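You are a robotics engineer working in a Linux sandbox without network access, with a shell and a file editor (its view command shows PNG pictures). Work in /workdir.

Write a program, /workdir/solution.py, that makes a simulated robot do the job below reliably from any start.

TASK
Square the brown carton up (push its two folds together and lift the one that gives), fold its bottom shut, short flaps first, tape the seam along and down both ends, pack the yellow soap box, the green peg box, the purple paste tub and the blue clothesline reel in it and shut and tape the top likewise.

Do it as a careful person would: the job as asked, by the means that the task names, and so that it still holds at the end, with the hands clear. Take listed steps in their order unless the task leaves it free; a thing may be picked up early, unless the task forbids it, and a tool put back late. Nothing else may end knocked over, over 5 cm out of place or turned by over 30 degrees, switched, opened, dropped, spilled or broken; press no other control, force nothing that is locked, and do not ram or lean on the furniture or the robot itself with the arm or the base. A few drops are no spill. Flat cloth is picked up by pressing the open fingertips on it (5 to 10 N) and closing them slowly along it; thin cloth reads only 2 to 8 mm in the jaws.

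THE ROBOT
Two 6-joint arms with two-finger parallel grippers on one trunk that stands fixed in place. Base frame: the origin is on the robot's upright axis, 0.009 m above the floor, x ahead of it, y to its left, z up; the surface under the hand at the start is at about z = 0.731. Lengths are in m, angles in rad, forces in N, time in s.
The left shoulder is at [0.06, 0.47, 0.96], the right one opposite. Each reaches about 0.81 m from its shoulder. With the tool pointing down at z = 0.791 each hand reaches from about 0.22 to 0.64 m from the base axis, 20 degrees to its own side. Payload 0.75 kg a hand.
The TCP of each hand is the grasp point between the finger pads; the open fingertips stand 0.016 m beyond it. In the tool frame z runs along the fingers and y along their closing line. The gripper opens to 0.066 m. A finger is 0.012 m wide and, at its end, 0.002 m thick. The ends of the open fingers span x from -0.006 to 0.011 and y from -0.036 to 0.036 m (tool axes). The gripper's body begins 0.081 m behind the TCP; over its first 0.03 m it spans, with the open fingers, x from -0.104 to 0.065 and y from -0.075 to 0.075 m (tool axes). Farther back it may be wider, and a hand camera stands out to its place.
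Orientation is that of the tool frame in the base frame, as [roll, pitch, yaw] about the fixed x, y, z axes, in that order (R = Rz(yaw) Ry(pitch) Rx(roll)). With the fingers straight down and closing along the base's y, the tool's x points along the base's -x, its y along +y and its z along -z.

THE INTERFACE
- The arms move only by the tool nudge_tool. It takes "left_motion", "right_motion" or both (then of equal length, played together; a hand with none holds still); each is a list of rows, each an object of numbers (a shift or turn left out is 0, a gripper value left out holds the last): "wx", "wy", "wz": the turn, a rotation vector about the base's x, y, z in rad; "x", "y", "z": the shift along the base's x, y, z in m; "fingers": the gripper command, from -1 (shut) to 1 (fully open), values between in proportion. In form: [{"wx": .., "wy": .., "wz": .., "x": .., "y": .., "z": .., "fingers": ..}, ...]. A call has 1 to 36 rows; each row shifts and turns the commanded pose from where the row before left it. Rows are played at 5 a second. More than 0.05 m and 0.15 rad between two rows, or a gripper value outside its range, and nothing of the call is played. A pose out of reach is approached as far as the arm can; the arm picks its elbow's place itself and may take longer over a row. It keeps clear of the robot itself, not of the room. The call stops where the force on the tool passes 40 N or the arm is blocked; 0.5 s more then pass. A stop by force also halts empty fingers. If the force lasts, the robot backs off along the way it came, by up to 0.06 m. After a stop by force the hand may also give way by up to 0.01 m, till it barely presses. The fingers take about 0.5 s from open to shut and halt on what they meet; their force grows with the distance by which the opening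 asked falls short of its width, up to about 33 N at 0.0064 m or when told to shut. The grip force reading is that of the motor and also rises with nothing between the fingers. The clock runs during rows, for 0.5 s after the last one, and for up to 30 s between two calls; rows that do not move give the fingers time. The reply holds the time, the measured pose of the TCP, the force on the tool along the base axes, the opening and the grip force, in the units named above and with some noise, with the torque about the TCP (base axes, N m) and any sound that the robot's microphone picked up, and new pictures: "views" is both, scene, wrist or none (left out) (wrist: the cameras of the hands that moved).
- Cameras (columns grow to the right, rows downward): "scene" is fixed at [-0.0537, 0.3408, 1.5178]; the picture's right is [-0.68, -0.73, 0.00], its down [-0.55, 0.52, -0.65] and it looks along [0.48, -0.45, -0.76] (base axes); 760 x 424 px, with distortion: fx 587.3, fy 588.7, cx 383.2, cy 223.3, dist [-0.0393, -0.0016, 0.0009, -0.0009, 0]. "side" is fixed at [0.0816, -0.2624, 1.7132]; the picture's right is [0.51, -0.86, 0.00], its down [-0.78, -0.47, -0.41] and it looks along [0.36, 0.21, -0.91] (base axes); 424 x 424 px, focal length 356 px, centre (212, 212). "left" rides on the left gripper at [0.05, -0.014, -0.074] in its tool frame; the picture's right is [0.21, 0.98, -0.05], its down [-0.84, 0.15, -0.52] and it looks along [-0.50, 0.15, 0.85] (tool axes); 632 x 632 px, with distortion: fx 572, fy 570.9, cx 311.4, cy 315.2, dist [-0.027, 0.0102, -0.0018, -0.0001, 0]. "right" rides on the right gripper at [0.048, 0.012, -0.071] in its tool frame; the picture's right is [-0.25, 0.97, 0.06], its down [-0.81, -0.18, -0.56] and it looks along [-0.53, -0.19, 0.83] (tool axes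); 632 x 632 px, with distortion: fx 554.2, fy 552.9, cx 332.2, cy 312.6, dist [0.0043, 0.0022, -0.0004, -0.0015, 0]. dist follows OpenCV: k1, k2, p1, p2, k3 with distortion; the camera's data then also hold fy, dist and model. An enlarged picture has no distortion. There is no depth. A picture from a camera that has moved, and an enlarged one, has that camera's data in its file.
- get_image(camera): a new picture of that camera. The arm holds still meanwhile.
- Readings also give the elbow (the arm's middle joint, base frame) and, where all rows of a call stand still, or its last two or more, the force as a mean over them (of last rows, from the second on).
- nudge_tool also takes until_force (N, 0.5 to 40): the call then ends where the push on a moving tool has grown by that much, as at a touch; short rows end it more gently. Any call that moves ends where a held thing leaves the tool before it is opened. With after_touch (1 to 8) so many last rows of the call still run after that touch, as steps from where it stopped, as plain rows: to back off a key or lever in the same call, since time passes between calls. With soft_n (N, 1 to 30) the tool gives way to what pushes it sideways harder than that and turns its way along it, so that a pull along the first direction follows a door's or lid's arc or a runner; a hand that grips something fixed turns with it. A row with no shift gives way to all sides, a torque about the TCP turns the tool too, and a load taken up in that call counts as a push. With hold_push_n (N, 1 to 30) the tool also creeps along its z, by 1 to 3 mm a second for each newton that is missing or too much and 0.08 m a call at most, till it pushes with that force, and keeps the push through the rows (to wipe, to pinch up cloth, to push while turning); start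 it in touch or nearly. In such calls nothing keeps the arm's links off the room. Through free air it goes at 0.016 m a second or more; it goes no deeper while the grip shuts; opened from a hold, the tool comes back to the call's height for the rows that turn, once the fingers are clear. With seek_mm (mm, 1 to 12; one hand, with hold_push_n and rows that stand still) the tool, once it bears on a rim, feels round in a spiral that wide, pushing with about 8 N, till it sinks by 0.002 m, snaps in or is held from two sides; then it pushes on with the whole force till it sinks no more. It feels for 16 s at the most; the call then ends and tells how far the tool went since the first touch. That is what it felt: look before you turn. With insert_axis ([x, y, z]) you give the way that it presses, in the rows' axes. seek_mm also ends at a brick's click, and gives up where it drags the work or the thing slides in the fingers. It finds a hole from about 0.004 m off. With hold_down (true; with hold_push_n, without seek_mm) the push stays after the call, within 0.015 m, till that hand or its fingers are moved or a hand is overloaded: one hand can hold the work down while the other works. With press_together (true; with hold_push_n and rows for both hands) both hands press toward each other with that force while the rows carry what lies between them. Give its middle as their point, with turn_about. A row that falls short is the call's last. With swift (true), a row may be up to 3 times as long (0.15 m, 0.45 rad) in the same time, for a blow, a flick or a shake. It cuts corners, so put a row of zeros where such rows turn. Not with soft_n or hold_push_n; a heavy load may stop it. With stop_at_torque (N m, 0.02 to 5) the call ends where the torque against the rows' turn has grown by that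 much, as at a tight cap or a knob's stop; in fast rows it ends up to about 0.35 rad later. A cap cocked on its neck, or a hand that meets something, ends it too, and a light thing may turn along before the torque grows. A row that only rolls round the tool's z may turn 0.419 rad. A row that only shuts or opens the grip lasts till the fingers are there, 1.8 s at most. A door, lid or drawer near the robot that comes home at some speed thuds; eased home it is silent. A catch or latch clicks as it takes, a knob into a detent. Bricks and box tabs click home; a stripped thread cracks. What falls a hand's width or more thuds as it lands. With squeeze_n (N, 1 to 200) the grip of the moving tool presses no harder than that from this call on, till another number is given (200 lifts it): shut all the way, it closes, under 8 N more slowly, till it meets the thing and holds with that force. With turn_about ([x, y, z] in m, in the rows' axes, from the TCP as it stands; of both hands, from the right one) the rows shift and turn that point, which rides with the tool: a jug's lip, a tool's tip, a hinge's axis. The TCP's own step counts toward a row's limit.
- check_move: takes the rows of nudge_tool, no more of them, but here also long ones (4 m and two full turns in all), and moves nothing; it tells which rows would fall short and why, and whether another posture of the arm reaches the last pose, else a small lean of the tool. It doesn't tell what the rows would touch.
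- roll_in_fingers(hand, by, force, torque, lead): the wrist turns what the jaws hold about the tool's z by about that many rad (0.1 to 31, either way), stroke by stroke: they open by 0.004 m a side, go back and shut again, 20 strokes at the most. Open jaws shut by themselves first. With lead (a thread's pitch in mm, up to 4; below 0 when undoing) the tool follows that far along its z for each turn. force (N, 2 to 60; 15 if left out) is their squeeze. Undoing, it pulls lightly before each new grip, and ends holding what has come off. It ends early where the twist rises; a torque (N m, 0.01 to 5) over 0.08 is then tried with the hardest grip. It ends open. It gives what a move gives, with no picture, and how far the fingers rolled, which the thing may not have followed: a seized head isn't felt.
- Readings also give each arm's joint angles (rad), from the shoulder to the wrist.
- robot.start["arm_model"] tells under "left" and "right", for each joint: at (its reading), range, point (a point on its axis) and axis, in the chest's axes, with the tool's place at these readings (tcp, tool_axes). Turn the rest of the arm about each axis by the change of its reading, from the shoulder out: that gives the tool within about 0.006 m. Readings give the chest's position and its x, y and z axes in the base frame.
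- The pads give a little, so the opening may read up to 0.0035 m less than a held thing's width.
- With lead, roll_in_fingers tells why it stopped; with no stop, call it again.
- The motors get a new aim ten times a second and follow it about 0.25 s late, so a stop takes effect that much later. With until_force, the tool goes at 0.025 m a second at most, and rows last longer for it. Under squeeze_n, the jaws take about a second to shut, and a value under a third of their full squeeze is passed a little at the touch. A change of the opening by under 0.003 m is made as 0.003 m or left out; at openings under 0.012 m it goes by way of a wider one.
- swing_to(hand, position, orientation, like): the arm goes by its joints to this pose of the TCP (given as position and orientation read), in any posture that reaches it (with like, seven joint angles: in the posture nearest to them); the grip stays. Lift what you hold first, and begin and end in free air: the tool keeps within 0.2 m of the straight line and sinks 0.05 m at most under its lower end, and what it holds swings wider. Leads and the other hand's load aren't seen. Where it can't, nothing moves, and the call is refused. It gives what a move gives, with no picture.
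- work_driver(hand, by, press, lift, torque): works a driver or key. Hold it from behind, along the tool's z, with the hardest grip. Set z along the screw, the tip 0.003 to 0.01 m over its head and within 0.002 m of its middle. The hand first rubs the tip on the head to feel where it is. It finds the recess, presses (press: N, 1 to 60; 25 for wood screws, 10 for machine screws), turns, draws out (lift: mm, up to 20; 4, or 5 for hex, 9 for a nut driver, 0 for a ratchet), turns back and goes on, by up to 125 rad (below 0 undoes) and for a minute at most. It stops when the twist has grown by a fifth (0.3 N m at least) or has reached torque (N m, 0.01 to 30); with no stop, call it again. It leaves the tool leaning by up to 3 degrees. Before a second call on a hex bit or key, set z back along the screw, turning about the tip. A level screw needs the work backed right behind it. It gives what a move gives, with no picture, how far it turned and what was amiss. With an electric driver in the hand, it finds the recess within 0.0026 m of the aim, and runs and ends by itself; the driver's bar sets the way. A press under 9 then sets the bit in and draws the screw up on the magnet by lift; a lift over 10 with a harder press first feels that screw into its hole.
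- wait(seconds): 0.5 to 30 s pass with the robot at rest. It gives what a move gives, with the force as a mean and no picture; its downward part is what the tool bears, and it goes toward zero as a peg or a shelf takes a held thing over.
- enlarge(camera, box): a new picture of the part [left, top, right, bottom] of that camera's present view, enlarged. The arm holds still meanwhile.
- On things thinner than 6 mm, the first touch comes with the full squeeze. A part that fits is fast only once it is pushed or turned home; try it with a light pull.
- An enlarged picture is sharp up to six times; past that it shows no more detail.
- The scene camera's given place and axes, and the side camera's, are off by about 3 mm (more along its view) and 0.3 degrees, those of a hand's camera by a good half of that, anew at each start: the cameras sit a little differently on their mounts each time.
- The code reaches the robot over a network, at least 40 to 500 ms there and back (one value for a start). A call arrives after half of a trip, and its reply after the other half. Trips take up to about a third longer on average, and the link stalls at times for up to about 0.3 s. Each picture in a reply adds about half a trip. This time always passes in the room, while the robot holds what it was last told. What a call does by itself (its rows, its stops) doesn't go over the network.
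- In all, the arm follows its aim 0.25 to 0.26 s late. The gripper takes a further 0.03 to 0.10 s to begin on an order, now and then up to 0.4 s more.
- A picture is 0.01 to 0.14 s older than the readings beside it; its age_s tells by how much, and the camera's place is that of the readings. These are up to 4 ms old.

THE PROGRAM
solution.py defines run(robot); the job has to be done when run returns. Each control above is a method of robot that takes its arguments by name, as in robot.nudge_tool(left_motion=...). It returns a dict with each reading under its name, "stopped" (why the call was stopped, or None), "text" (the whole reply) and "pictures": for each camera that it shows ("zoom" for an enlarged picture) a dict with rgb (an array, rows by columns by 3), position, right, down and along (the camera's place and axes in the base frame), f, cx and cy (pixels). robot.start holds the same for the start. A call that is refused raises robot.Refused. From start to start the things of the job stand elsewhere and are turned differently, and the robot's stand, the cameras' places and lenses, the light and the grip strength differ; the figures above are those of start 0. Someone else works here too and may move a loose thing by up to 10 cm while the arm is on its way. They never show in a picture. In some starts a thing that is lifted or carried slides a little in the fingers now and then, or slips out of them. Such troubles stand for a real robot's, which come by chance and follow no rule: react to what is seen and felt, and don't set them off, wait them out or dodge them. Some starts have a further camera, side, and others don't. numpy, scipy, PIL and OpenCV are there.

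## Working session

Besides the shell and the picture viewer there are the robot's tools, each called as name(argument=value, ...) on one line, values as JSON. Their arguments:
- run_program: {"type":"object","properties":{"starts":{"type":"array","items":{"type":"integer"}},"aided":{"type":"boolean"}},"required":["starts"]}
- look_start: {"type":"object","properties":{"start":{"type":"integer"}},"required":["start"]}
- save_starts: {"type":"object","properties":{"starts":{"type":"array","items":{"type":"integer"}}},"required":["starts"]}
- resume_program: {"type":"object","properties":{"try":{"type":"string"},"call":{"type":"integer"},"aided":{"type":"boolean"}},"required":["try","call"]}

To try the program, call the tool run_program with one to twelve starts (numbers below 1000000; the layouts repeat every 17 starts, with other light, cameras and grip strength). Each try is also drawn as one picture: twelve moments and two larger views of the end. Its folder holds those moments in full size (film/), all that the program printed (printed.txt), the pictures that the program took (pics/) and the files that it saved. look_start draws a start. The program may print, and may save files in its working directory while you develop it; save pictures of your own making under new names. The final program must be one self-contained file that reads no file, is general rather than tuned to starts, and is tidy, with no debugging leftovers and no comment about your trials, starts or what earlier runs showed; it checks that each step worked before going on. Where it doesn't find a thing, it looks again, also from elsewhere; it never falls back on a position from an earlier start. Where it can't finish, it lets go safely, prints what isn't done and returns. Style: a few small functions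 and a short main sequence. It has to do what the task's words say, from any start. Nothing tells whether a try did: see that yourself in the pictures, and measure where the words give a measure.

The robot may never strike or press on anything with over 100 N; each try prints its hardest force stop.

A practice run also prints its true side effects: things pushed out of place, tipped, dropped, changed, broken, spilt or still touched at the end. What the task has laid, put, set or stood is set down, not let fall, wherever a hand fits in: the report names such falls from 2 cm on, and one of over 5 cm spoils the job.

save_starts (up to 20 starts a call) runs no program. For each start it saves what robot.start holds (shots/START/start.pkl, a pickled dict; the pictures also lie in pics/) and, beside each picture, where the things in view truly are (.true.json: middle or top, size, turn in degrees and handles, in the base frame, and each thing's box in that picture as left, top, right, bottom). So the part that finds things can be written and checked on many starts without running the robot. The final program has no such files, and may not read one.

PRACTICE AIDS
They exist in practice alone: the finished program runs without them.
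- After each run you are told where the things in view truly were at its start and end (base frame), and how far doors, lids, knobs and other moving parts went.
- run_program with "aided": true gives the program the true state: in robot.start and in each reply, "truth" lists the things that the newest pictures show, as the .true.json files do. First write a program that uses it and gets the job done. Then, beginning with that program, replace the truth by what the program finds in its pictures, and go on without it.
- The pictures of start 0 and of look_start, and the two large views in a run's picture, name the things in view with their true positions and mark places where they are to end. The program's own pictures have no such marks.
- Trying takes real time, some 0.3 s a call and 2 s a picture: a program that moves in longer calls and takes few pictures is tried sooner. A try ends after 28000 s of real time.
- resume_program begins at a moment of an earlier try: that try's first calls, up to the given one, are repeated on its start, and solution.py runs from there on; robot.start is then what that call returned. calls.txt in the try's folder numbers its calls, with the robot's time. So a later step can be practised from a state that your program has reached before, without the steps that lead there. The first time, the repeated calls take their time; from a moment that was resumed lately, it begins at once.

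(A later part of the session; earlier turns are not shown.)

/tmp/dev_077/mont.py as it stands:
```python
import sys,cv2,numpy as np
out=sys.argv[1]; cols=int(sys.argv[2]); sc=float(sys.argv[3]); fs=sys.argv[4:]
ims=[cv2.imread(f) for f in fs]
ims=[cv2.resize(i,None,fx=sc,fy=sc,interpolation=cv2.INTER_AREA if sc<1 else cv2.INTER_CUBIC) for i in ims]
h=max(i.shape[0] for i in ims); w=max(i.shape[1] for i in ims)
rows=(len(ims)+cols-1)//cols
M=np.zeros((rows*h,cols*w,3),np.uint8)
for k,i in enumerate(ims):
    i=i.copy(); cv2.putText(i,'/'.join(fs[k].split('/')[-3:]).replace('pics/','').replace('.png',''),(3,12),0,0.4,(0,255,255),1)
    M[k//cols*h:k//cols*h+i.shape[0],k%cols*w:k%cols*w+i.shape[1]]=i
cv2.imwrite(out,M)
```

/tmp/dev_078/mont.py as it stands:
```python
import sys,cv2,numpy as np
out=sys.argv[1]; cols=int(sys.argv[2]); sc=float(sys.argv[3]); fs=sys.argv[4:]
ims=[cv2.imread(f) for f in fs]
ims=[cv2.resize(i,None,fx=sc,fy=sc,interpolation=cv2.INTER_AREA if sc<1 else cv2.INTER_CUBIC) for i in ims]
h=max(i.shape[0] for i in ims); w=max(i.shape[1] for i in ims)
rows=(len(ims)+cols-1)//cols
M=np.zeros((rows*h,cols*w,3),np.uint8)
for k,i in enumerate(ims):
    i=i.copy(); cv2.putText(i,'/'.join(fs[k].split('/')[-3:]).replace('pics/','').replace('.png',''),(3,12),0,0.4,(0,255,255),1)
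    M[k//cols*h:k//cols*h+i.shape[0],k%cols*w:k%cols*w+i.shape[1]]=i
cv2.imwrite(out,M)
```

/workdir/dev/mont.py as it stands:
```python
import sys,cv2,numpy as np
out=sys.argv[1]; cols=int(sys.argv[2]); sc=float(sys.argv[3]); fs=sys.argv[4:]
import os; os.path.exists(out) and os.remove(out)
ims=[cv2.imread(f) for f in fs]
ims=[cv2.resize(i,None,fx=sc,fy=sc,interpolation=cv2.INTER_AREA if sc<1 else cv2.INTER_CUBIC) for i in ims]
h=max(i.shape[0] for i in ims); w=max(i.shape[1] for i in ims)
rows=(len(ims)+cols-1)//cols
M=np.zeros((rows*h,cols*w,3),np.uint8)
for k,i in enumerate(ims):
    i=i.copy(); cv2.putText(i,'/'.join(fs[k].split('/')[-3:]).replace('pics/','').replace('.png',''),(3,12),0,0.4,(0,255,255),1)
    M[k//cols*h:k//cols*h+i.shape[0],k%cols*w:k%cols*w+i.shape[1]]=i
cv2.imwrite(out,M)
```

run_program(starts=[17,20,21,22,23,24,25,26], aided=true)

```text
start 17: the program ran to its end; ended at 1334 s after 601 calls; force stops 0; side effects: none; picture: runs/088_start17/film.png
truly, at the start (base frame, m): brown carton middle [0.299, -0.134, 0.732], turned -88.0 degrees; yellow soap box middle [0.591, 0.132, 0.758], turned -82.0 degrees; brown carton inside top [0.255, -0.135, 0.819], turned -88.0 degrees; green peg box middle [0.493, 0.149, 0.76], turned -43.0 degrees; purple paste tub middle [0.4, 0.078, 0.762], turned 71.0 degrees; blue clothesline reel middle [0.38, 0.152, 0.761], turned 101.0 degrees; brown carton back top flap middle [0.398, -0.301, 0.742], turned to 0.0 degrees (shut 90.0, open 0.0); brown carton back wall middle [0.304, -0.304, 0.742], turned to 178.0 degrees (shut 90.0, open 0.0); brown carton front top flap middle [0.393, -0.132, 0.732], turned to 0.0 degrees (shut 90.0, open 0.0); brown carton left top flap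 middle [0.388, -0.097, 0.739], turned to 0.0 degrees (shut 90.0, open 0.0); brown carton left wall middle [0.299, -0.099, 0.739], turned to 2.0 degrees (shut 90.0, open 0.0); brown carton back bottom flap middle [0.21, -0.307, 0.742], turned to 0.0 degrees (shut 90.0, open 0.0); brown carton front bottom flap middle [0.206, -0.137, 0.732], turned to 0.0 degrees (shut 90.0, open 0.0); brown carton left bottom flap middle [0.209, -0.102, 0.739], turned to 0.0 degrees (shut 90.0, open 0.0); carton leaflet middle [0.676, -0.295, 0.863], turned -95.0 degrees; red tape gun middle [0.366, -0.573, 0.76], turned 55.0 degrees
truly, at the end (base frame, m): brown carton middle [0.297, -0.276, 0.867], turned -49.0 degrees; yellow soap box middle [0.591, 0.132, 0.758], turned -82.0 degrees; brown carton inside top [0.363, -0.22, 0.912], turned -49.0 degrees; green peg box middle [0.493, 0.149, 0.76], turned -43.0 degrees; purple paste tub middle [0.4, 0.078, 0.762], turned 71.0 degrees; blue clothesline reel middle [0.38, 0.152, 0.761], turned 101.0 degrees; brown carton left bottom flap middle [0.313, -0.163, 0.914], turned to 90.0 degrees (shut 90.0, open 0.0); brown carton left wall middle [0.285, -0.13, 0.867], turned to 87.8 degrees (shut 90.0, open 0.0); brown carton right bottom flap middle [0.418, -0.281, 0.912], turned to 92.9 degrees (shut 90.0, open 0.0); brown carton front bottom flap middle [0.33, -0.248, 0.918], turned to 90.2 degrees (shut 90.0, open 0.0); brown carton right wall middle [0.445, -0.314, 0.867], turned to 87.8 degrees (shut 90.0, open 0.0); brown carton back bottom flap middle [0.4, -0.196, 0.918], turned to 90.2 degrees (shut 90.0, open 0.0); brown carton back wall middle [0.433, -0.167, 0.867], turned to 92.2 degrees (shut 90.0, open 0.0); goods board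 middle [0.486, 0.122, 0.736], turned 100.0 degrees; red tape gun middle [0.424, -0.66, 0.76], turned 52.0 degrees; brown carton left top flap middle [0.286, -0.13, 0.777], turned to 0.1 degrees (shut 90.0, open 0.0)
truly, parts that move: brown carton back top flap turns from 90 (shut) to 0 (open) degrees: 0 at the start, -1.5 to 1.6 on the way, -0.7 at the end; brown carton back wall turns from 90 (shut) to 0 (open) degrees: 178 at the start, 47 to 178 on the way, 92.2 at the end; brown carton front top flap turns from 90 (shut) to 0 (open) degrees: 0 at the start, -0.4 to 2.6 on the way, 0.9 at the end; brown carton left top flap turns from 90 (shut) to 0 (open) degrees: 0 at the start, 0 to 0.1 on the way, 0.1 at the end; brown carton left wall turns from 90 (shut) to 0 (open) degrees: 2 at the start, 2 to 133 on the way, 87.8 at the end; brown carton back bottom flap turns from 90 (shut) to 0 (open) degrees: 0 at the start, -10.6 to 90.3 on the way, 90.2 at the end; brown carton front bottom flap turns from 90 (shut) to 0 (open) degrees: 0 at the start, -11.6 to 90.3 on the way, 90.2 at the end; brown carton left bottom flap turns from 90 (shut) to 0 (open) degrees: 0 at the start, 0 to 101.4 on the way, 90 at the end
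!! 139 the carton does not stay square ['square_up:125']
!! 472 the tape has a gap ['tape_bottom:378', 'tape:282', 'check_tape:269']
!! 597 the tape has a gap ['tape_bottom:378', 'tape:282', 'check_tape:269']
!! 599 there is no place for the gun ['tape_bottom:378', 'best_place:393']
FAILED 601 taping the bottom

start 20: the program ran to its end; ended at 2368 s after 1089 calls; force stops 0; side effects: none; picture: runs/088_start20/film.png
truly, at the start (base frame, m): brown carton middle [0.41, -0.124, 0.737], turned -92.0 degrees; yellow soap box middle [0.619, 0.153, 0.765], turned -93.0 degrees; brown carton inside top [0.365, -0.122, 0.823], turned -92.0 degrees; green peg box middle [0.537, 0.202, 0.767], turned -78.0 degrees; purple paste tub middle [0.446, 0.25, 0.766], turned -120.0 degrees; blue clothesline reel middle [0.455, 0.144, 0.764], turned -168.0 degrees; brown carton left bottom flap middle [0.321, -0.085, 0.744], turned to 0.0 degrees (shut 90.0, open 0.0); brown carton front bottom flap middle [0.316, -0.12, 0.737], turned to 0.0 degrees (shut 90.0, open 0.0); brown carton left wall middle [0.411, -0.089, 0.744], turned to 2.0 degrees (shut 90.0, open 0.0); brown carton back bottom flap middle [0.31, -0.29, 0.746], turned to 0.0 degrees (shut 90.0, open 0.0); brown carton back wall middle [0.403, -0.294, 0.746], turned to 178.0 degrees (shut 90.0, open 0.0); brown carton left top flap middle [0.501, -0.092, 0.744], turned to 0.0 degrees (shut 90.0, open 0.0); brown carton front top flap middle [0.504, -0.128, 0.737], turned to 0.0 degrees (shut 90.0, open 0.0); brown carton right bottom flap middle [0.312, -0.325, 0.74], turned to -0.0 degrees (shut 90.0, open 0.0); brown carton right wall middle [0.402, -0.329, 0.74], turned to 2.0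 degrees (shut 90.0, open 0.0); brown carton back top flap middle [0.497, -0.297, 0.746], turned to 0.0 degrees (shut 90.0, open 0.0)
truly, at the end (base frame, m): brown carton middle [0.427, -0.031, 0.787], turned -77.0 degrees; red tape gun middle [0.484, -0.531, 0.764], turned 44.0 degrees; brown carton front top flap middle [0.384, -0.041, 0.838], turned to 90.1 degrees (shut 90.0, open 0.0); brown carton right top flap middle [0.358, -0.131, 0.831], turned to 93.5 degrees (shut 90.0, open 0.0); brown carton back top flap middle [0.301, -0.066, 0.838], turned to 90.1 degrees (shut 90.0, open 0.0); brown carton right wall middle [0.369, -0.172, 0.787], turned to 87.8 degrees (shut 90.0, open 0.0); brown carton back wall middle [0.259, -0.075, 0.787], turned to 92.2 degrees (shut 90.0, open 0.0); goods board middle [0.535, 0.187, 0.741], turned 83.0 degrees; carton leaflet middle [0.754, -0.173, 0.868], turned -89.0 degrees
truly, parts that move: brown carton left bottom flap turns from 90 (shut) to 0 (open) degrees: 0 at the start, 0 to 101.5 on the way, 89.7 at the end; brown carton front bottom flap turns from 90 (shut) to 0 (open) degrees: 0 at the start, 0 to 90.3 on the way, 90 at the end; brown carton left wall turns from 90 (shut) to 0 (open) degrees: 2 at the start, 2 to 135 on the way, 87.8 at the end; brown carton back bottom flap turns from 90 (shut) to 0 (open) degrees: 0 at the start, -10.9 to 90.3 on the way, 90 at the end; brown carton back wall turns from 90 (shut) to 0 (open) degrees: 178 at the start, 45 to 178 on the way, 92.2 at the end; brown carton left top flap turns from 90 (shut) to 0 (open) degrees: 0 at the start, 0 to 95.8 on the way, 89.9 at the end; brown carton front top flap turns from 90 (shut) to 0 (open) degrees: 0 at the start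, 0 to 90.3 on the way, 90.1 at the end; brown carton right bottom flap turns from 90 (shut) to 0 (open) degrees: -0 at the start, -0 to 153.3 on the way, 89.7 at the end
!! 512 the fingers do not get round the peg box ['pack:130', 'put_in:114', 'hand_over:106', 'pick:66']
!! 949 the tape has a gap ['tape_top:382', 'tape:282', 'check_tape:269']
!! 982 the gun is not in the hand ['tape_top:382', 'tape:279', 'take_gun:193', 'hold_gun:170', 'check_grip:74', 'check_grip:504']
!! 1073 the carton is not as expected ['tape_top:382', 'tape:280', 'run_tape:236', 'see_carton:18', 'look:71', 'look:482']
FAILED 1089 taping the top

start 21: the program ran to its end; ended at 2288 s after 1195 calls; force stops 1, the hardest at 40 N; side effects: none; picture: runs/088_start21/film.png
truly, at the start (base frame, m): brown carton middle [0.425, -0.099, 0.738], turned -49.0 degrees; yellow soap box middle [0.351, 0.234, 0.766], turned 105.0 degrees; brown carton inside top [0.391, -0.128, 0.825], turned -49.0 degrees; green peg box middle [0.462, 0.274, 0.768], turned -63.0 degrees; purple paste tub middle [0.319, 0.146, 0.768], turned 121.0 degrees; blue clothesline reel middle [0.262, 0.195, 0.767], turned 159.0 degrees; goods board middle [0.37, 0.233, 0.742], turned 131.0 degrees; brown carton left bottom flap middle [0.334, -0.131, 0.745], turned to 0.0 degrees (shut 90.0, open 0.0); brown carton front bottom flap middle [0.354, -0.16, 0.738], turned to 0.0 degrees (shut 90.0, open 0.0); brown carton left wall middle [0.402, -0.072, 0.745], turned to 2.0 degrees (shut 90.0, open 0.0); brown carton left top flap middle [0.47, -0.014, 0.745], turned to 0.0 degrees (shut 90.0, open 0.0); brown carton back bottom flap middle [0.464, -0.289, 0.748], turned to 0.0 degrees (shut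 90.0, open 0.0); brown carton front top flap middle [0.496, -0.038, 0.738], turned to 0.0 degrees (shut 90.0, open 0.0); brown carton back wall middle [0.536, -0.228, 0.748], turned to 178.0 degrees (shut 90.0, open 0.0); brown carton back top flap middle [0.607, -0.166, 0.748], turned to 0.0 degrees (shut 90.0, open 0.0); carton leaflet middle [0.723, 0.054, 0.869], turned -50.0 degrees
truly, at the end (base frame, m): brown carton middle [0.509, -0.152, 0.789], turned -67.0 degrees; yellow soap box middle [0.362, -0.147, 0.761], turned 113.0 degrees; brown carton inside top [0.429, -0.186, 0.744], turned -67.0 degrees; green peg box middle [0.446, -0.113, 0.763], turned 114.0 degrees; purple paste tub middle [0.486, -0.18, 0.761], turned 157.0 degrees; blue clothesline reel middle [0.392, -0.218, 0.761], turned -137.0 degrees; brown carton right top flap middle [0.46, -0.261, 0.833], turned to 93.2 degrees (shut 90.0, open 0.0); brown carton left wall middle [0.382, -0.076, 0.789], turned to 88.7 degrees (shut 90.0, open 0.0); brown carton right wall middle [0.478, -0.3, 0.789], turned to 88.7 degrees (shut 90.0, open 0.0); brown carton left top flap middle [0.4, -0.115, 0.836], turned to 89.9 degrees (shut 90.0, open 0.0); goods board middle [0.362, 0.25, 0.742], turned 125.0 degrees; brown carton back top flap middle [0.391, -0.207, 0.839], turned to 90.2 degrees (shut 90.0, open 0.0); brown carton back wall middle [0.351, -0.224, 0.789], turned to 91.3 degrees (shut 90.0, open 0.0); brown carton right bottom flap middle [0.46, -0.261, 0.742], turned to 89.7 degrees (shut 90.0, open 0.0); brown carton front top flap middle [0.469, -0.169, 0.839], turned to 90.2 degrees (shut 90.0, open 0.0); brown carton back bottom flap middle [0.391, -0.207, 0.738], turned to 90.0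 degrees (shut 90.0, open 0.0)
truly, parts that move: brown carton left bottom flap turns from 90 (shut) to 0 (open) degrees: 0 at the start, -0.8 to 101 on the way, 89.7 at the end; brown carton front bottom flap turns from 90 (shut) to 0 (open) degrees: 0 at the start, 0 to 90.3 on the way, 90 at the end; brown carton left wall turns from 90 (shut) to 0 (open) degrees: 2 at the start, 2 to 135 on the way, 88.7 at the end; brown carton left top flap turns from 90 (shut) to 0 (open) degrees: 0 at the start, 0 to 90 on the way, 89.9 at the end; brown carton back bottom flap turns from 90 (shut) to 0 (open) degrees: 0 at the start, -9.4 to 90.3 on the way, 90 at the end; brown carton front top flap turns from 90 (shut) to 0 (open) degrees: 0 at the start, -0.4 to 90.3 on the way, 90.2 at the end; brown carton back wall turns from 90 (shut) to 0 (open) degrees: 178 at the start, 45 to 178 on the way, 91.3 at the end; brown carton back top flap turns from 90 (shut) to 0 (open) degrees: 0 at the start, -0.2 to 90.3 on the way, 90.2 at the end
!! 154 the carton does not stay square ['square_up:125']
!! 604 a pose is out of reach ['pack:130', 'put_in:115', 'pick:65', 'follow:357', 'move:330']
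!! 616 the left arm does not get to its place ['pack:130', 'put_in:114', 'hand_over:106', 'pick:62', 'approach:420', 'go:50', 'go:407', 'travel:446']
!! 1053 the right hand cannot reach its work ['tape_top:382', 'tape:280', 'run_tape:231', 'onward:414']

start 22: the program ran to its end; ended at 1797 s after 930 calls; force stops 0; side effects: none; picture: runs/088_start22/film.png
truly, at the start (base frame, m): brown carton middle [0.429, -0.085, 0.744], turned -92.0 degrees; yellow soap box middle [0.455, 0.213, 0.772], turned 85.0 degrees; brown carton inside top [0.385, -0.084, 0.831], turned -92.0 degrees; green peg box middle [0.558, 0.206, 0.774], turned -37.0 degrees; purple paste tub middle [0.629, 0.265, 0.774], turned 51.0 degrees; blue clothesline reel middle [0.656, 0.163, 0.774], turned 21.0 degrees; brown carton left bottom flap middle [0.341, -0.047, 0.751], turned to 0.0 degrees (shut 90.0, open 0.0); brown carton front bottom flap middle [0.336, -0.082, 0.744], turned to 0.0 degrees (shut 90.0, open 0.0); brown carton left wall middle [0.431, -0.05, 0.751], turned to 2.0 degrees (shut 90.0, open 0.0); brown carton back bottom flap middle [0.329, -0.252, 0.754], turned to 0.0 degrees (shut 90.0, open 0.0); goods board middle [0.553, 0.207, 0.749], turned -85.0 degrees; brown carton right bottom flap middle [0.332, -0.287, 0.747], turned to -0.0 degrees (shut 90.0, open 0.0); brown carton back wall middle [0.423, -0.255, 0.754], turned to 178.0 degrees (shut 90.0, open 0.0); brown carton left top flap middle [0.52, -0.054, 0.751], turned to 0.0 degrees (shut 90.0, open 0.0); brown carton front top flap middle [0.523, -0.089, 0.744], turned to 0.0 degrees (shut 90.0, open 0.0); brown carton right wall middle [0.422, -0.29, 0.747], turned to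 2.0 degrees (shut 90.0, open 0.0)
truly, at the end (base frame, m): brown carton middle [0.468, -0.219, 0.795], turned -78.0 degrees; red tape gun middle [0.469, -0.507, 0.771], turned -27.0 degrees; brown carton right wall middle [0.41, -0.359, 0.795], turned to 88.6 degrees (shut 90.0, open 0.0); brown carton left wall middle [0.357, -0.121, 0.795], turned to 88.6 degrees (shut 90.0, open 0.0); brown carton left top flap middle [0.368, -0.163, 0.842], turned to 90.0 degrees (shut 90.0, open 0.0); brown carton right top flap middle [0.4, -0.317, 0.838], turned to 94.8 degrees (shut 90.0, open 0.0); brown carton right bottom flap middle [0.4, -0.317, 0.748], turned to 89.7 degrees (shut 90.0, open 0.0); brown carton back wall middle [0.299, -0.261, 0.795], turned to 91.4 degrees (shut 90.0, open 0.0); brown carton back top flap middle [0.342, -0.251, 0.845], turned to 90.2 degrees (shut 90.0, open 0.0); brown carton back bottom flap middle [0.342, -0.251, 0.744], turned to 90.0 degrees (shut 90.0, open 0.0); brown carton front top flap middle [0.426, -0.229, 0.845], turned to 90.3 degrees (shut 90.0, open 0.0); goods board middle [0.553, 0.207, 0.749], turned -85.0 degrees; brown carton front bottom flap middle [0.426, -0.229, 0.744], turned to 90.0 degrees (shut 90.0, open 0.0)
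truly, parts that move: brown carton left bottom flap turns from 90 (shut) to 0 (open) degrees: 0 at the start, 0 to 102.5 on the way, 89.7 at the end; brown carton front bottom flap turns from 90 (shut) to 0 (open) degrees: 0 at the start, 0 to 90.3 on the way, 90 at the end; brown carton left wall turns from 90 (shut) to 0 (open) degrees: 2 at the start, 2 to 134.6 on the way, 88.6 at the end; brown carton back bottom flap turns from 90 (shut) to 0 (open) degrees: 0 at the start, -12.6 to 90.3 on the way, 90 at the end; brown carton right bottom flap turns from 90 (shut) to 0 (open) degrees: -0 at the start, -0.7 to 152.8 on the way, 89.7 at the end; brown carton back wall turns from 90 (shut) to 0 (open) degrees: 178 at the start, 45.4 to 178 on the way, 91.4 at the end; brown carton left top flap turns from 90 (shut) to 0 (open) degrees: 0 at the start, 0 to 94.3 on the way, 90 at the end; brown carton front top flap turns from 90 (shut) to 0 (open) degrees: 0 at the start, -0.5 to 90.3 on the way, 90.3 at the end

start 23: the program ran to its end; ended at 1341 s after 570 calls; force stops 0; side effects: none; picture: runs/088_start23/film.png
truly, at the start (base frame, m): brown carton middle [0.413, 0.004, 0.74], turned -94.0 degrees; yellow soap box middle [0.679, 0.199, 0.767], turned 80.0 degrees; brown carton inside top [0.368, 0.007, 0.827], turned -94.0 degrees; green peg box middle [0.605, 0.246, 0.769], turned -109.0 degrees; purple paste tub middle [0.51, 0.189, 0.768], turned 122.0 degrees; blue clothesline reel middle [0.516, 0.292, 0.769], turned -163.0 degrees; brown carton front bottom flap middle [0.319, 0.01, 0.74], turned to -0.1 degrees (shut 90.0, open 0.0); brown carton left bottom flap middle [0.326, 0.045, 0.747], turned to 0.1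 degrees (shut 90.0, open 0.0); brown carton left wall middle [0.415, 0.039, 0.747], turned to 2.0 degrees (shut 90.0, open 0.0); brown carton back bottom flap middle [0.307, -0.159, 0.75], turned to 0.1 degrees (shut 90.0, open 0.0); brown carton back wall middle [0.401, -0.166, 0.75], turned to 178.0 degrees (shut 90.0, open 0.0); brown carton right bottom flap middle [0.308, -0.194, 0.743], turned to -0.1 degrees (shut 90.0, open 0.0); brown carton right wall middle [0.398, -0.201, 0.743], turned to 2.0 degrees (shut 90.0, open 0.0); brown carton front top flap middle [0.506, -0.003, 0.74], turned to -0.1 degrees (shut 90.0, open 0.0); brown carton left top flap middle [0.505, 0.032, 0.747], turned to 0.1 degrees (shut 90.0, open 0.0); brown carton back top flap middle [0.494, -0.172, 0.75], turned to 0.1 degrees (shut 90.0, open 0.0)
truly, at the end (base frame, m): brown carton middle [0.48, -0.177, 0.791], turned -71.0 degrees; yellow soap box middle [0.679, 0.199, 0.767], turned 80.0 degrees; brown carton inside top [0.398, -0.204, 0.746], turned -71.0 degrees; green peg box middle [0.6, 0.248, 0.769], turned -109.0 degrees; purple paste tub middle [0.51, 0.189, 0.768], turned 122.0 degrees; blue clothesline reel middle [0.516, 0.292, 0.769], turned -163.0 degrees; brown carton right top flap middle [0.438, -0.322, 0.881], turned to 0.0 degrees (shut 90.0, open 0.0); brown carton right wall middle [0.438, -0.322, 0.791], turned to 88.3 degrees (shut 90.0, open 0.0); brown carton right bottom flap middle [0.423, -0.282, 0.745], turned to 90.8 degrees (shut 90.0, open 0.0); brown carton back top flap middle [0.317, -0.237, 0.885], turned to 0.0 degrees (shut 90.0, open 0.0); brown carton front top flap middle [0.479, -0.177, 0.885], turned to 1.3 degrees (shut 90.0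, open 0.0); brown carton back wall middle [0.317, -0.237, 0.791], turned to 91.7 degrees (shut 90.0, open 0.0); brown carton back bottom flap middle [0.358, -0.223, 0.74], turned to 90.2 degrees (shut 90.0, open 0.0); brown carton front bottom flap middle [0.439, -0.191, 0.74], turned to 90.1 degrees (shut 90.0, open 0.0); goods board middle [0.602, 0.23, 0.744], turned 73.0 degrees; brown carton left top flap middle [0.36, -0.091, 0.881], turned to 0.1 degrees (shut 90.0, open 0.0)
truly, parts that move: brown carton front bottom flap turns from 90 (shut) to 0 (open) degrees: -0.1 at the start, -0.1 to 90.3 on the way, 90.1 at the end; brown carton left bottom flap turns from 90 (shut) to 0 (open) degrees: 0.1 at the start, 0.1 to 100.3 on the way, 89.9 at the end; brown carton left wall turns from 90 (shut) to 0 (open) degrees: 2 at the start, 2 to 135 on the way, 88.3 at the end; brown carton back bottom flap turns from 90 (shut) to 0 (open) degrees: 0.1 at the start, -11.9 to 90.3 on the way, 90.2 at the end; brown carton back wall turns from 90 (shut) to 0 (open) degrees: 178 at the start, 45 to 178 on the way, 91.7 at the end; brown carton right bottom flap turns from 90 (shut) to 0 (open) degrees: -0.1 at the start, -0.1 to 154.9 on the way, 90.8 at the end; brown carton right wall turns from 90 (shut) to 0 (open) degrees: 2 at the start, 2 to 135 on the way, 88.3 at the end; brown carton front top flap turns from 90 (shut) to 0 (open) degrees: -0.1 at the start, -0.1 to 1.7 on the way, 1.3 at the end
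!! 395 the tape has a gap ['tape_bottom:378', 'tape:282', 'check_tape:269']
!! 554 the fingers do not get round the soap box ['pack:130', 'put_in:114', 'hand_over:106', 'pick:66']
!! 562 there is no place for the soap box ['pack:130', 'put_in:114', 'hand_over:104', 'best_place:393']
!! 568 there is no place for the soap box ['pack:130', 'put_in:114', 'hand_over:104', 'best_place:393']
FAILED 570 packing the soap box

start 24: the program ran to its end; ended at 2341 s after 1105 calls; force stops 0; side effects: none; picture: runs/088_start24/film.png
truly, at the start (base frame, m): brown carton middle [0.445, -0.163, 0.751], turned -79.0 degrees; yellow soap box middle [0.453, 0.132, 0.78], turned 91.0 degrees; brown carton inside top [0.401, -0.172, 0.838], turned -79.0 degrees; green peg box middle [0.56, 0.113, 0.782], turned -79.0 degrees; purple paste tub middle [0.648, 0.16, 0.782], turned 83.0 degrees; blue clothesline reel middle [0.649, 0.08, 0.781], turned 25.0 degrees; brown carton left bottom flap middle [0.35, -0.146, 0.758], turned to 0.0 degrees (shut 90.0, open 0.0); brown carton front bottom flap middle [0.353, -0.181, 0.751], turned to 0.0 degrees (shut 90.0, open 0.0); brown carton left wall middle [0.438, -0.129, 0.758], turned to 2.0 degrees (shut 90.0, open 0.0); brown carton left top flap middle [0.527, -0.112, 0.758], turned to 0.0 degrees (shut 90.0, open 0.0); brown carton front top flap middle [0.537, -0.146, 0.751], turned to 0.0 degrees (shut 90.0, open 0.0); brown carton back bottom flap middle [0.385, -0.348, 0.761], turned to 0.0 degrees (shut 90.0, open 0.0); brown carton back wall middle [0.477, -0.33, 0.761], turned to 178.0 degrees (shut 90.0, open 0.0); brown carton back top flap middle [0.569, -0.312, 0.761], turned to 0.0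 degrees (shut 90.0, open 0.0); goods board middle [0.555, 0.128, 0.756], turned -91.0 degrees; carton leaflet middle [0.78, -0.24, 0.882], turned -88.0 degrees
truly, at the end (base frame, m): brown carton middle [0.486, -0.22, 0.802], turned -79.0 degrees; brown carton inside top [0.401, -0.236, 0.757], turned -79.0 degrees; green peg box middle [0.435, -0.166, 0.776], turned 102.0 degrees; purple paste tub middle [0.453, -0.242, 0.774], turned 121.0 degrees; blue clothesline reel middle [0.35, -0.263, 0.773], turned 160.0 degrees; brown carton right top flap middle [0.415, -0.317, 0.847], turned to 91.7 degrees (shut 90.0, open 0.0); brown carton right wall middle [0.424, -0.359, 0.802], turned to 87.8 degrees (shut 90.0, open 0.0); red tape gun middle [0.532, -0.582, 0.778], turned 38.0 degrees; brown carton back top flap middle [0.359, -0.251, 0.852], turned to 90.2 degrees (shut 90.0, open 0.0); brown carton back wall middle [0.317, -0.259, 0.802], turned to 92.2 degrees (shut 90.0, open 0.0); brown carton right bottom flap middle [0.415, -0.317, 0.755], turned to 89.7 degrees (shut 90.0, open 0.0); brown carton front top flap middle [0.444, -0.228, 0.852], turned to 90.2 degrees (shut 90.0, open 0.0); brown carton left wall middle [0.379, -0.12, 0.802], turned to 87.8 degrees (shut 90.0, open 0.0); goods board middle [0.555, 0.128, 0.756], turned -91.0 degrees; brown carton left top flap middle [0.388, -0.162, 0.849], turned to 90.0 degrees (shut 90.0, open 0.0); brown carton back bottom flap middle [0.359, -0.251, 0.751], turned to 90.0 degrees (shut 90.0, open 0.0)
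truly, parts that move: brown carton left bottom flap turns from 90 (shut) to 0 (open) degrees: 0 at the start, 0 to 101.7 on the way, 89.7 at the end; brown carton front bottom flap turns from 90 (shut) to 0 (open) degrees: 0 at the start, -0.1 to 90.3 on the way, 90 at the end; brown carton left wall turns from 90 (shut) to 0 (open) degrees: 2 at the start, 2 to 134.6 on the way, 87.8 at the end; brown carton left top flap turns from 90 (shut) to 0 (open) degrees: 0 at the start, 0 to 94.3 on the way, 90 at the end; brown carton front top flap turns from 90 (shut) to 0 (open) degrees: 0 at the start, -0.7 to 90.3 on the way, 90.2 at the end; brown carton back bottom flap turns from 90 (shut) to 0 (open) degrees: 0 at the start, -10.2 to 90.3 on the way, 90 at the end; brown carton back wall turns from 90 (shut) to 0 (open) degrees: 178 at the start, 45.4 to 178 on the way, 92.2 at the end; brown carton back top flap turns from 90 (shut) to 0 (open) degrees: 0 at the start, -0.6 to 90.3 on the way, 90.2 at the end
!! 865 the tape has a gap ['tape_top:382', 'tape:282', 'check_tape:269']
!! 986 the tape has a gap ['tape_top:382', 'tape:282', 'check_tape:269']

start 25: the program ran to its end; ended at 1873 s after 907 calls; force stops 0; side effects: none; picture: runs/088_start25/film.png
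truly, at the start (base frame, m): brown carton middle [0.357, -0.05, 0.742], turned -83.0 degrees; yellow soap box middle [0.432, 0.212, 0.769], turned 99.0 degrees; brown carton inside top [0.313, -0.055, 0.829], turned -83.0 degrees; green peg box middle [0.508, 0.22, 0.771], turned -67.0 degrees; purple paste tub middle [0.353, 0.178, 0.771], turned 96.0 degrees; blue clothesline reel middle [0.348, 0.305, 0.77], turned 179.0 degrees; goods board middle [0.438, 0.227, 0.746], turned 84.0 degrees; brown carton left wall middle [0.353, -0.015, 0.749], turned to 2.0 degrees (shut 90.0, open 0.0); brown carton left bottom flap middle [0.264, -0.026, 0.749], turned to 0.0 degrees (shut 90.0, open 0.0); brown carton front bottom flap middle [0.264, -0.061, 0.742], turned to 0.0 degrees (shut 90.0, open 0.0); brown carton back wall middle [0.377, -0.218, 0.752], turned to 178.0 degrees (shut 90.0, open 0.0); brown carton left top flap middle [0.442, -0.004, 0.749], turned to 0.0 degrees (shut 90.0, open 0.0); brown carton front top flap middle [0.45, -0.039, 0.742], turned to 0.0 degrees (shut 90.0, open 0.0); brown carton back bottom flap middle [0.284, -0.23, 0.752], turned to 0.0 degrees (shut 90.0, open 0.0); brown carton back top flap middle [0.47, -0.207, 0.752], turned to 0.0 degrees (shut 90.0, open 0.0); carton leaflet middle [0.714, 0.027, 0.873], turned -84.0 degrees
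truly, at the end (base frame, m): brown carton middle [0.477, -0.202, 0.793], turned -75.0 degrees; red tape gun middle [0.451, -0.499, 0.77], turned 25.0 degrees; brown carton right top flap middle [0.413, -0.304, 0.838], turned to 91.7 degrees (shut 90.0, open 0.0); brown carton right wall middle [0.426, -0.345, 0.793], turned to 88.1 degrees (shut 90.0, open 0.0); brown carton back top flap middle [0.353, -0.241, 0.844], turned to 90.2 degrees (shut 90.0, open 0.0); goods board middle [0.438, 0.227, 0.746], turned 84.0 degrees; brown carton back wall middle [0.311, -0.253, 0.793], turned to 91.9 degrees (shut 90.0, open 0.0); brown carton right bottom flap middle [0.413, -0.304, 0.746], turned to 89.7 degrees (shut 90.0, open 0.0); brown carton front top flap middle [0.435, -0.213, 0.843], turned to 90.2 degrees (shut 90.0, open 0.0); brown carton left wall middle [0.362, -0.11, 0.793], turned to 88.1 degrees (shut 90.0, open 0.0); brown carton left top flap middle [0.375, -0.151, 0.84], turned to 90.0 degrees (shut 90.0, open 0.0)
truly, parts that move: brown carton left wall turns from 90 (shut) to 0 (open) degrees: 2 at the start, 2 to 133.7 on the way, 88.1 at the end; brown carton left bottom flap turns from 90 (shut) to 0 (open) degrees: 0 at the start, 0 to 99.8 on the way, 89.7 at the end; brown carton front bottom flap turns from 90 (shut) to 0 (open) degrees: 0 at the start, -0.5 to 90.3 on the way, 90 at the end; brown carton back wall turns from 90 (shut) to 0 (open) degrees: 178 at the start, 46.3 to 178 on the way, 91.9 at the end; brown carton left top flap turns from 90 (shut) to 0 (open) degrees: 0 at the start, -0.2 to 100.9 on the way, 90 at the end; brown carton front top flap turns from 90 (shut) to 0 (open) degrees: 0 at the start, -0.1 to 90.3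 on the way, 90.2 at the end; brown carton back bottom flap turns from 90 (shut) to 0 (open) degrees: 0 at the start, -10.9 to 90.3 on the way, 90 at the end; brown carton back top flap turns from 90 (shut) to 0 (open) degrees: 0 at the start, -1.2 to 90.3 on the way, 90.2 at the end

start 26: the program ran to its end; ended at 1218 s after 371 calls; force stops 18, the hardest at 66 N; side effects: none; picture: runs/088_start26/film.png
truly, at the start (base frame, m): brown carton middle [0.383, -0.17, 0.741], turned -106.0 degrees; yellow soap box middle [0.514, 0.089, 0.767], turned 104.0 degrees; brown carton inside top [0.34, -0.158, 0.828], turned -106.0 degrees; green peg box middle [0.41, 0.095, 0.769], turned 127.0 degrees; purple paste tub middle [0.335, 0.171, 0.769], turned 105.0 degrees; blue clothesline reel middle [0.337, 0.067, 0.77], turned 125.0 degrees; goods board middle [0.414, 0.088, 0.745], turned 82.0 degrees; brown carton left bottom flap middle [0.306, -0.112, 0.748], turned to 0.0 degrees (shut 90.0, open 0.0); brown carton front bottom flap middle [0.293, -0.145, 0.741], turned to 0.0 degrees (shut 90.0, open 0.0); brown carton left wall middle [0.392, -0.137, 0.748], turned to 2.0 degrees (shut 90.0, open 0.0); brown carton back bottom flap middle [0.246, -0.308, 0.751], turned to 0.0 degrees (shut 90.0, open 0.0); brown carton back wall middle [0.337, -0.334, 0.751], turned to 178.0 degrees (shut 90.0, open 0.0); brown carton left top flap middle [0.479, -0.161, 0.748], turned to 0.0 degrees (shut 90.0, open 0.0); brown carton front top flap middle [0.473, -0.196, 0.741], turned to 0.0 degrees (shut 90.0, open 0.0); brown carton back top flap middle [0.427, -0.359, 0.751], turned to 0.0 degrees (shut 90.0, open 0.0); carton leaflet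 middle [0.665, -0.288, 0.872], turned -97.0 degrees
truly, at the end (base frame, m): brown carton middle [0.3, -0.296, 0.745], turned -90.0 degrees; yellow soap box middle [0.514, 0.089, 0.767], turned 104.0 degrees; brown carton inside top [0.256, -0.299, 0.832], turned -90.0 degrees; green peg box middle [0.41, 0.095, 0.769], turned 127.0 degrees; purple paste tub middle [0.335, 0.171, 0.769], turned 105.0 degrees; blue clothesline reel middle [0.337, 0.067, 0.77], turned 125.0 degrees; brown carton back wall middle [0.3, -0.466, 0.749], turned to 178.0 degrees (shut 90.0, open 0.0); brown carton back bottom flap middle [0.206, -0.466, 0.749], turned to 0.4 degrees (shut 90.0, open 0.0); goods board middle [0.414, 0.088, 0.745], turned 82.0 degrees; brown carton back top flap middle [0.394, -0.466, 0.749], turned to 0.0 degrees (shut 90.0, open 0.0); brown carton front bottom flap middle [0.206, -0.296, 0.745], turned to -0.1 degrees (shut 90.0, open 0.0); brown carton left wall middle [0.3, -0.261, 0.753], turned to 2.0 degrees (shut 90.0, open 0.0); brown carton right top flap middle [0.39, -0.501, 0.741], turned to 0.1 degrees (shut 90.0, open 0.0); brown carton left bottom flap middle [0.21, -0.261, 0.753], turned to 0.2 degrees (shut 90.0, open 0.0); brown carton front top flap middle [0.394, -0.296, 0.745], turned to -0.1 degrees (shut 90.0, open 0.0); brown carton left top flap middle [0.39, -0.261, 0.753], turned to 0.2 degrees (shut 90.0, open 0.0)
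truly, parts that move: brown carton left bottom flap turns from 90 (shut) to 0 (open) degrees: 0 at the start, 0 to 0.2 on the way, 0.2 at the end; brown carton front bottom flap turns from 90 (shut) to 0 (open) degrees: 0 at the start, -0.1 to 0 on the way, -0.1 at the end; brown carton left wall turns from 90 (shut) to 0 (open) degrees: 2 at the start, 2 to 2 on the way, 2 at the end; brown carton back bottom flap turns from 90 (shut) to 0 (open) degrees: 0 at the start, 0 to 0.4 on the way, 0.4 at the end; brown carton back wall turns from 90 (shut) to 0 (open) degrees: 178 at the start, 178 to 178 on the way, 178 at the end; brown carton left top flap turns from 90 (shut) to 0 (open) degrees: 0 at the start, 0 to 0.2 on the way, 0.2 at the end; brown carton front top flap turns from 90 (shut) to 0 (open) degrees: 0 at the start, -0.1 to 0 on the way, -0.1 at the end; brown carton back top flap turns from 90 (shut) to 0 (open) degrees: 0 at the start, 0 to 0 on the way, 0 at the end
!! 144 the carton does not stay square ['square_up:125']
!! 254 the carton does not stay square ['square_up:125']
!! 369 the carton does not stay square ['square_up:125']
FAILED 371 squaring the carton up
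```

```bash
cd /workdir; for s in 17 20 21 22 23 24 25; do echo "--- $s"; grep -h "tint" runs/088_start$s/log.txt | sed 's/.*tint/tint/'; done; dev/l 088_start17 345 475
```

```text
--- 17
tint 69 69 69 69 68 68 69 69 69 70 69 71 69 75 77 78 77 75 73 0 0 2 103 102 100
tint 69 68 68 68 67 68 68 68 69 70 70 69 70 69 75 75 75 74 73 0 0 0 101 97 89
--- 20
tint 50 50 50 51 50 50 50 49 51 51 51 51 51 49 48 47 47 45 45 61 64 60 67 68 68
tint 49 49 49 49 49 50 50 51 50 50 50 51 50 49 48 46 46 45 43 2 1 9 0 0 2
--- 21
tint 60 59 59 59 60 59 59 61 59 60 60 60 60 59 59 60 61 61 61 33 34 36 48 47 47
tint 59 58 58 58 58 59 58 59 59 58 59 60 59 59 60 60 60 61 61 29 30 33 45 46 44
--- 22
tint 71 67 68 67 66 66 64 66 65 65 66 65 65 65 65 64 65 62 60 51 50 48 75 76 14
tint 68 66 67 67 67 67 66 65 65 64 66 66 66 69 68 67 64 66 65 44 48 46 87 87 88
--- 23
tint 61 60 60 60 59 60 59 58 61 62 64 62 61 57 59 59 58 59 61 1 0 0 62 61 62
tint 61 59 61 59 62 59 58 60 63 64 64 61 62 59 58 57 58 58 60 66 63 67 59 61 62
--- 24
tint 48 48 46 47 47 48 47 49 46 44 46 50 48 45 46 47 45 45 45 46 51 51 54 54 55
tint 46 46 48 48 47 46 49 47 47 48 47 46 48 45 45 44 45 46 44 50 49 51 0 0 30
tint 48 46 47 47 47 46 43 48 48 48 47 45 46 45 45 46 44 45 46 48 55 56 0 0 28
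tint 47 48 47 48 47 48 48 47 46 46 48 47 46 45 45 46 44 46 46 49 54 54 55 53 53
--- 25
tint 57 58 57 56 55 55 55 55 55 55 54 55 55 54 55 56 56 51 24 73 70 79 66 67 66
tint 57 57 57 57 56 55 55 56 54 54 54 55 55 55 56 57 58 58 58 72 78 35 63 61 61
348 carton q0.88 (318 -217)21 err (0 0 0) r(0 0 0) -2/-2 47/47 90/89 68/70 96/93
367 carton q0.84 (318 -217)21 err (0 0 0) r(0 0 0) -2/-2 92/90 90/90 90/90 96/93
== 367 done: folding the bottom shut
place gun [ 380. -754.] 56 1.3 [0.  0.6 0.2]
373 gun q0.68 (328 -657)55 err (2 2 -1)(3 2 -1)
383 held(40 -2 -6)a32 w22 gun q0.70 (405 -545)54 err (-1 2 -2)(1 1 -2)
390 held(44 0 -9)a31 w22 gun q0.14 (394 -469)-158 err (-1 1 3)(-2 3 3)
r . r +1.5 r +2.5    397 roller (-3 -113 3) true (-1 -137 -18)
r    401 held(41 -2 -11)a33 w22 gun q0.66 (409 -463)-159 err (0 1 5)(2 -13 1)
r +1.5 r +1.0 r +0.5 r +1.5    410 roller (-1 -33 11) true (1 -16 14)
r +1.5 r +1.0 r +0.5 r .    418 roller (2 66 15) true (3 87 14)
421 carton q0.95 (318 -216)21 err (-1 0 0) r(0 0 0) -2/-2 92/90 90/90 89/90 96/93
424 held(43 4 -7)a32 w22 gun q0.68 (303 -164)-159 err (-1 3 5)(-3 2 5)
r . .    433 roller (-10 145 6) true (-7 140 2)
r . r +3.0 +4.0    442 roller (2 112 -42) true (-9 126 -62)
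[447] snap    450 held(43 4 -7)a35 w22 gun q0.60 (251 -54)-159 err (-1 3 7)(-6 3 8)
453 held(37 -3 -10)a37 w22 gun q0.76 (450 -639)56 err (0 4 2)(-3 3 3)
468 carton q0.90 (341 -221)31 err (0 0 0) r(0 0 0) -2/-2 87/90 90/90 89/90 96/93
tint 69 69 69 69 68 68 69 69 69 70 69 71 69 75 77 78 77 75 73 0 0 2 103 102 100
!! 472 the tape has a gap ['tape_bottom:378', 'tape:282', 'check_tape:269']
place gun [ 381. -752.] 56 0.9 [0.  0.7 0.3]
```

```bash
cd /workdir/runs/088_start17; python3 ../../dev/mont.py /tmp/m.jpg 1 1 look383.jpg look390.jpg look401.jpg; ../../dev/l 088_start17 476 601
```

```text
478 carton q0.91 (340 -221)31 err (0 -1 0) r(0 0 0) -2/-2 86/90 90/90 87/90 96/93
490 carton q0.87 (340 -220)31 err (0 0 1) r(0 0 0) -2/-2 90/90 90/90 89/90 95/93
496 gun q0.64 (381 -746)56 err (2 2 -1)(4 1 -1)
506 held(39 -2 -8)a34 w22 gun q0.68 (460 -627)55 err (0 2 -2)(0 0 -4)
514 held(44 1 -10)a32 w22 gun q0.28 (454 -456)-149 err (2 2 6)(-3 0 3)
r . +3.0 r +2.5    521 roller (-2 -109 1) true (-2 -138 -23)
525 held(51 -1 -13)a35 w22 gun q0.55 (471 -456)-149 err (5 -6 12)(-9 6 15)
r +4.5 r +4.0 r +3.5 r +3.0    535 roller (0 -33 24) true (-1 -29 13)
r . r . r . r .    542 roller (3 64 26) true (1 68 14)
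545 carton q0.95 (340 -221)30 err (-1 -1 0) r(0 0 -1) -2/-2 91/90 90/90 89/90 95/93
549 held(45 -3 -9)a32 w22 gun q0.64 (323 -176)-154 err (5 -3 7)(-11 6 4)
. r .    558 roller (-8 131 16) true (-4 107 14)
+4.5 r +4.0 +3.5    567 roller (4 99 -27) true (-10 73 13)
[572] snap    575 held(40 1 -7)a27 w22 gun q0.19 (252 -62)-151 err (1 3 5)(7 9 4)
578 held(41 -2 -8)a38 w22 gun q0.61 (458 -636)60 err (-2 -11 9)(-1 18 15)
593 carton q0.88 (365 -222)41 err (0 0 0) r(0 0 0) -1/-2 87/90 90/90 89/90 95/93
tint 69 68 68 68 67 68 68 68 69 70 70 69 70 69 75 75 75 74 73 0 0 0 101 97 89
!! 597 the tape has a gap ['tape_bottom:378', 'tape:282', 'check_tape:269']
!! 599 there is no place for the gun ['tape_bottom:378', 'best_place:393']
FAILED 601 taping the bottom
```

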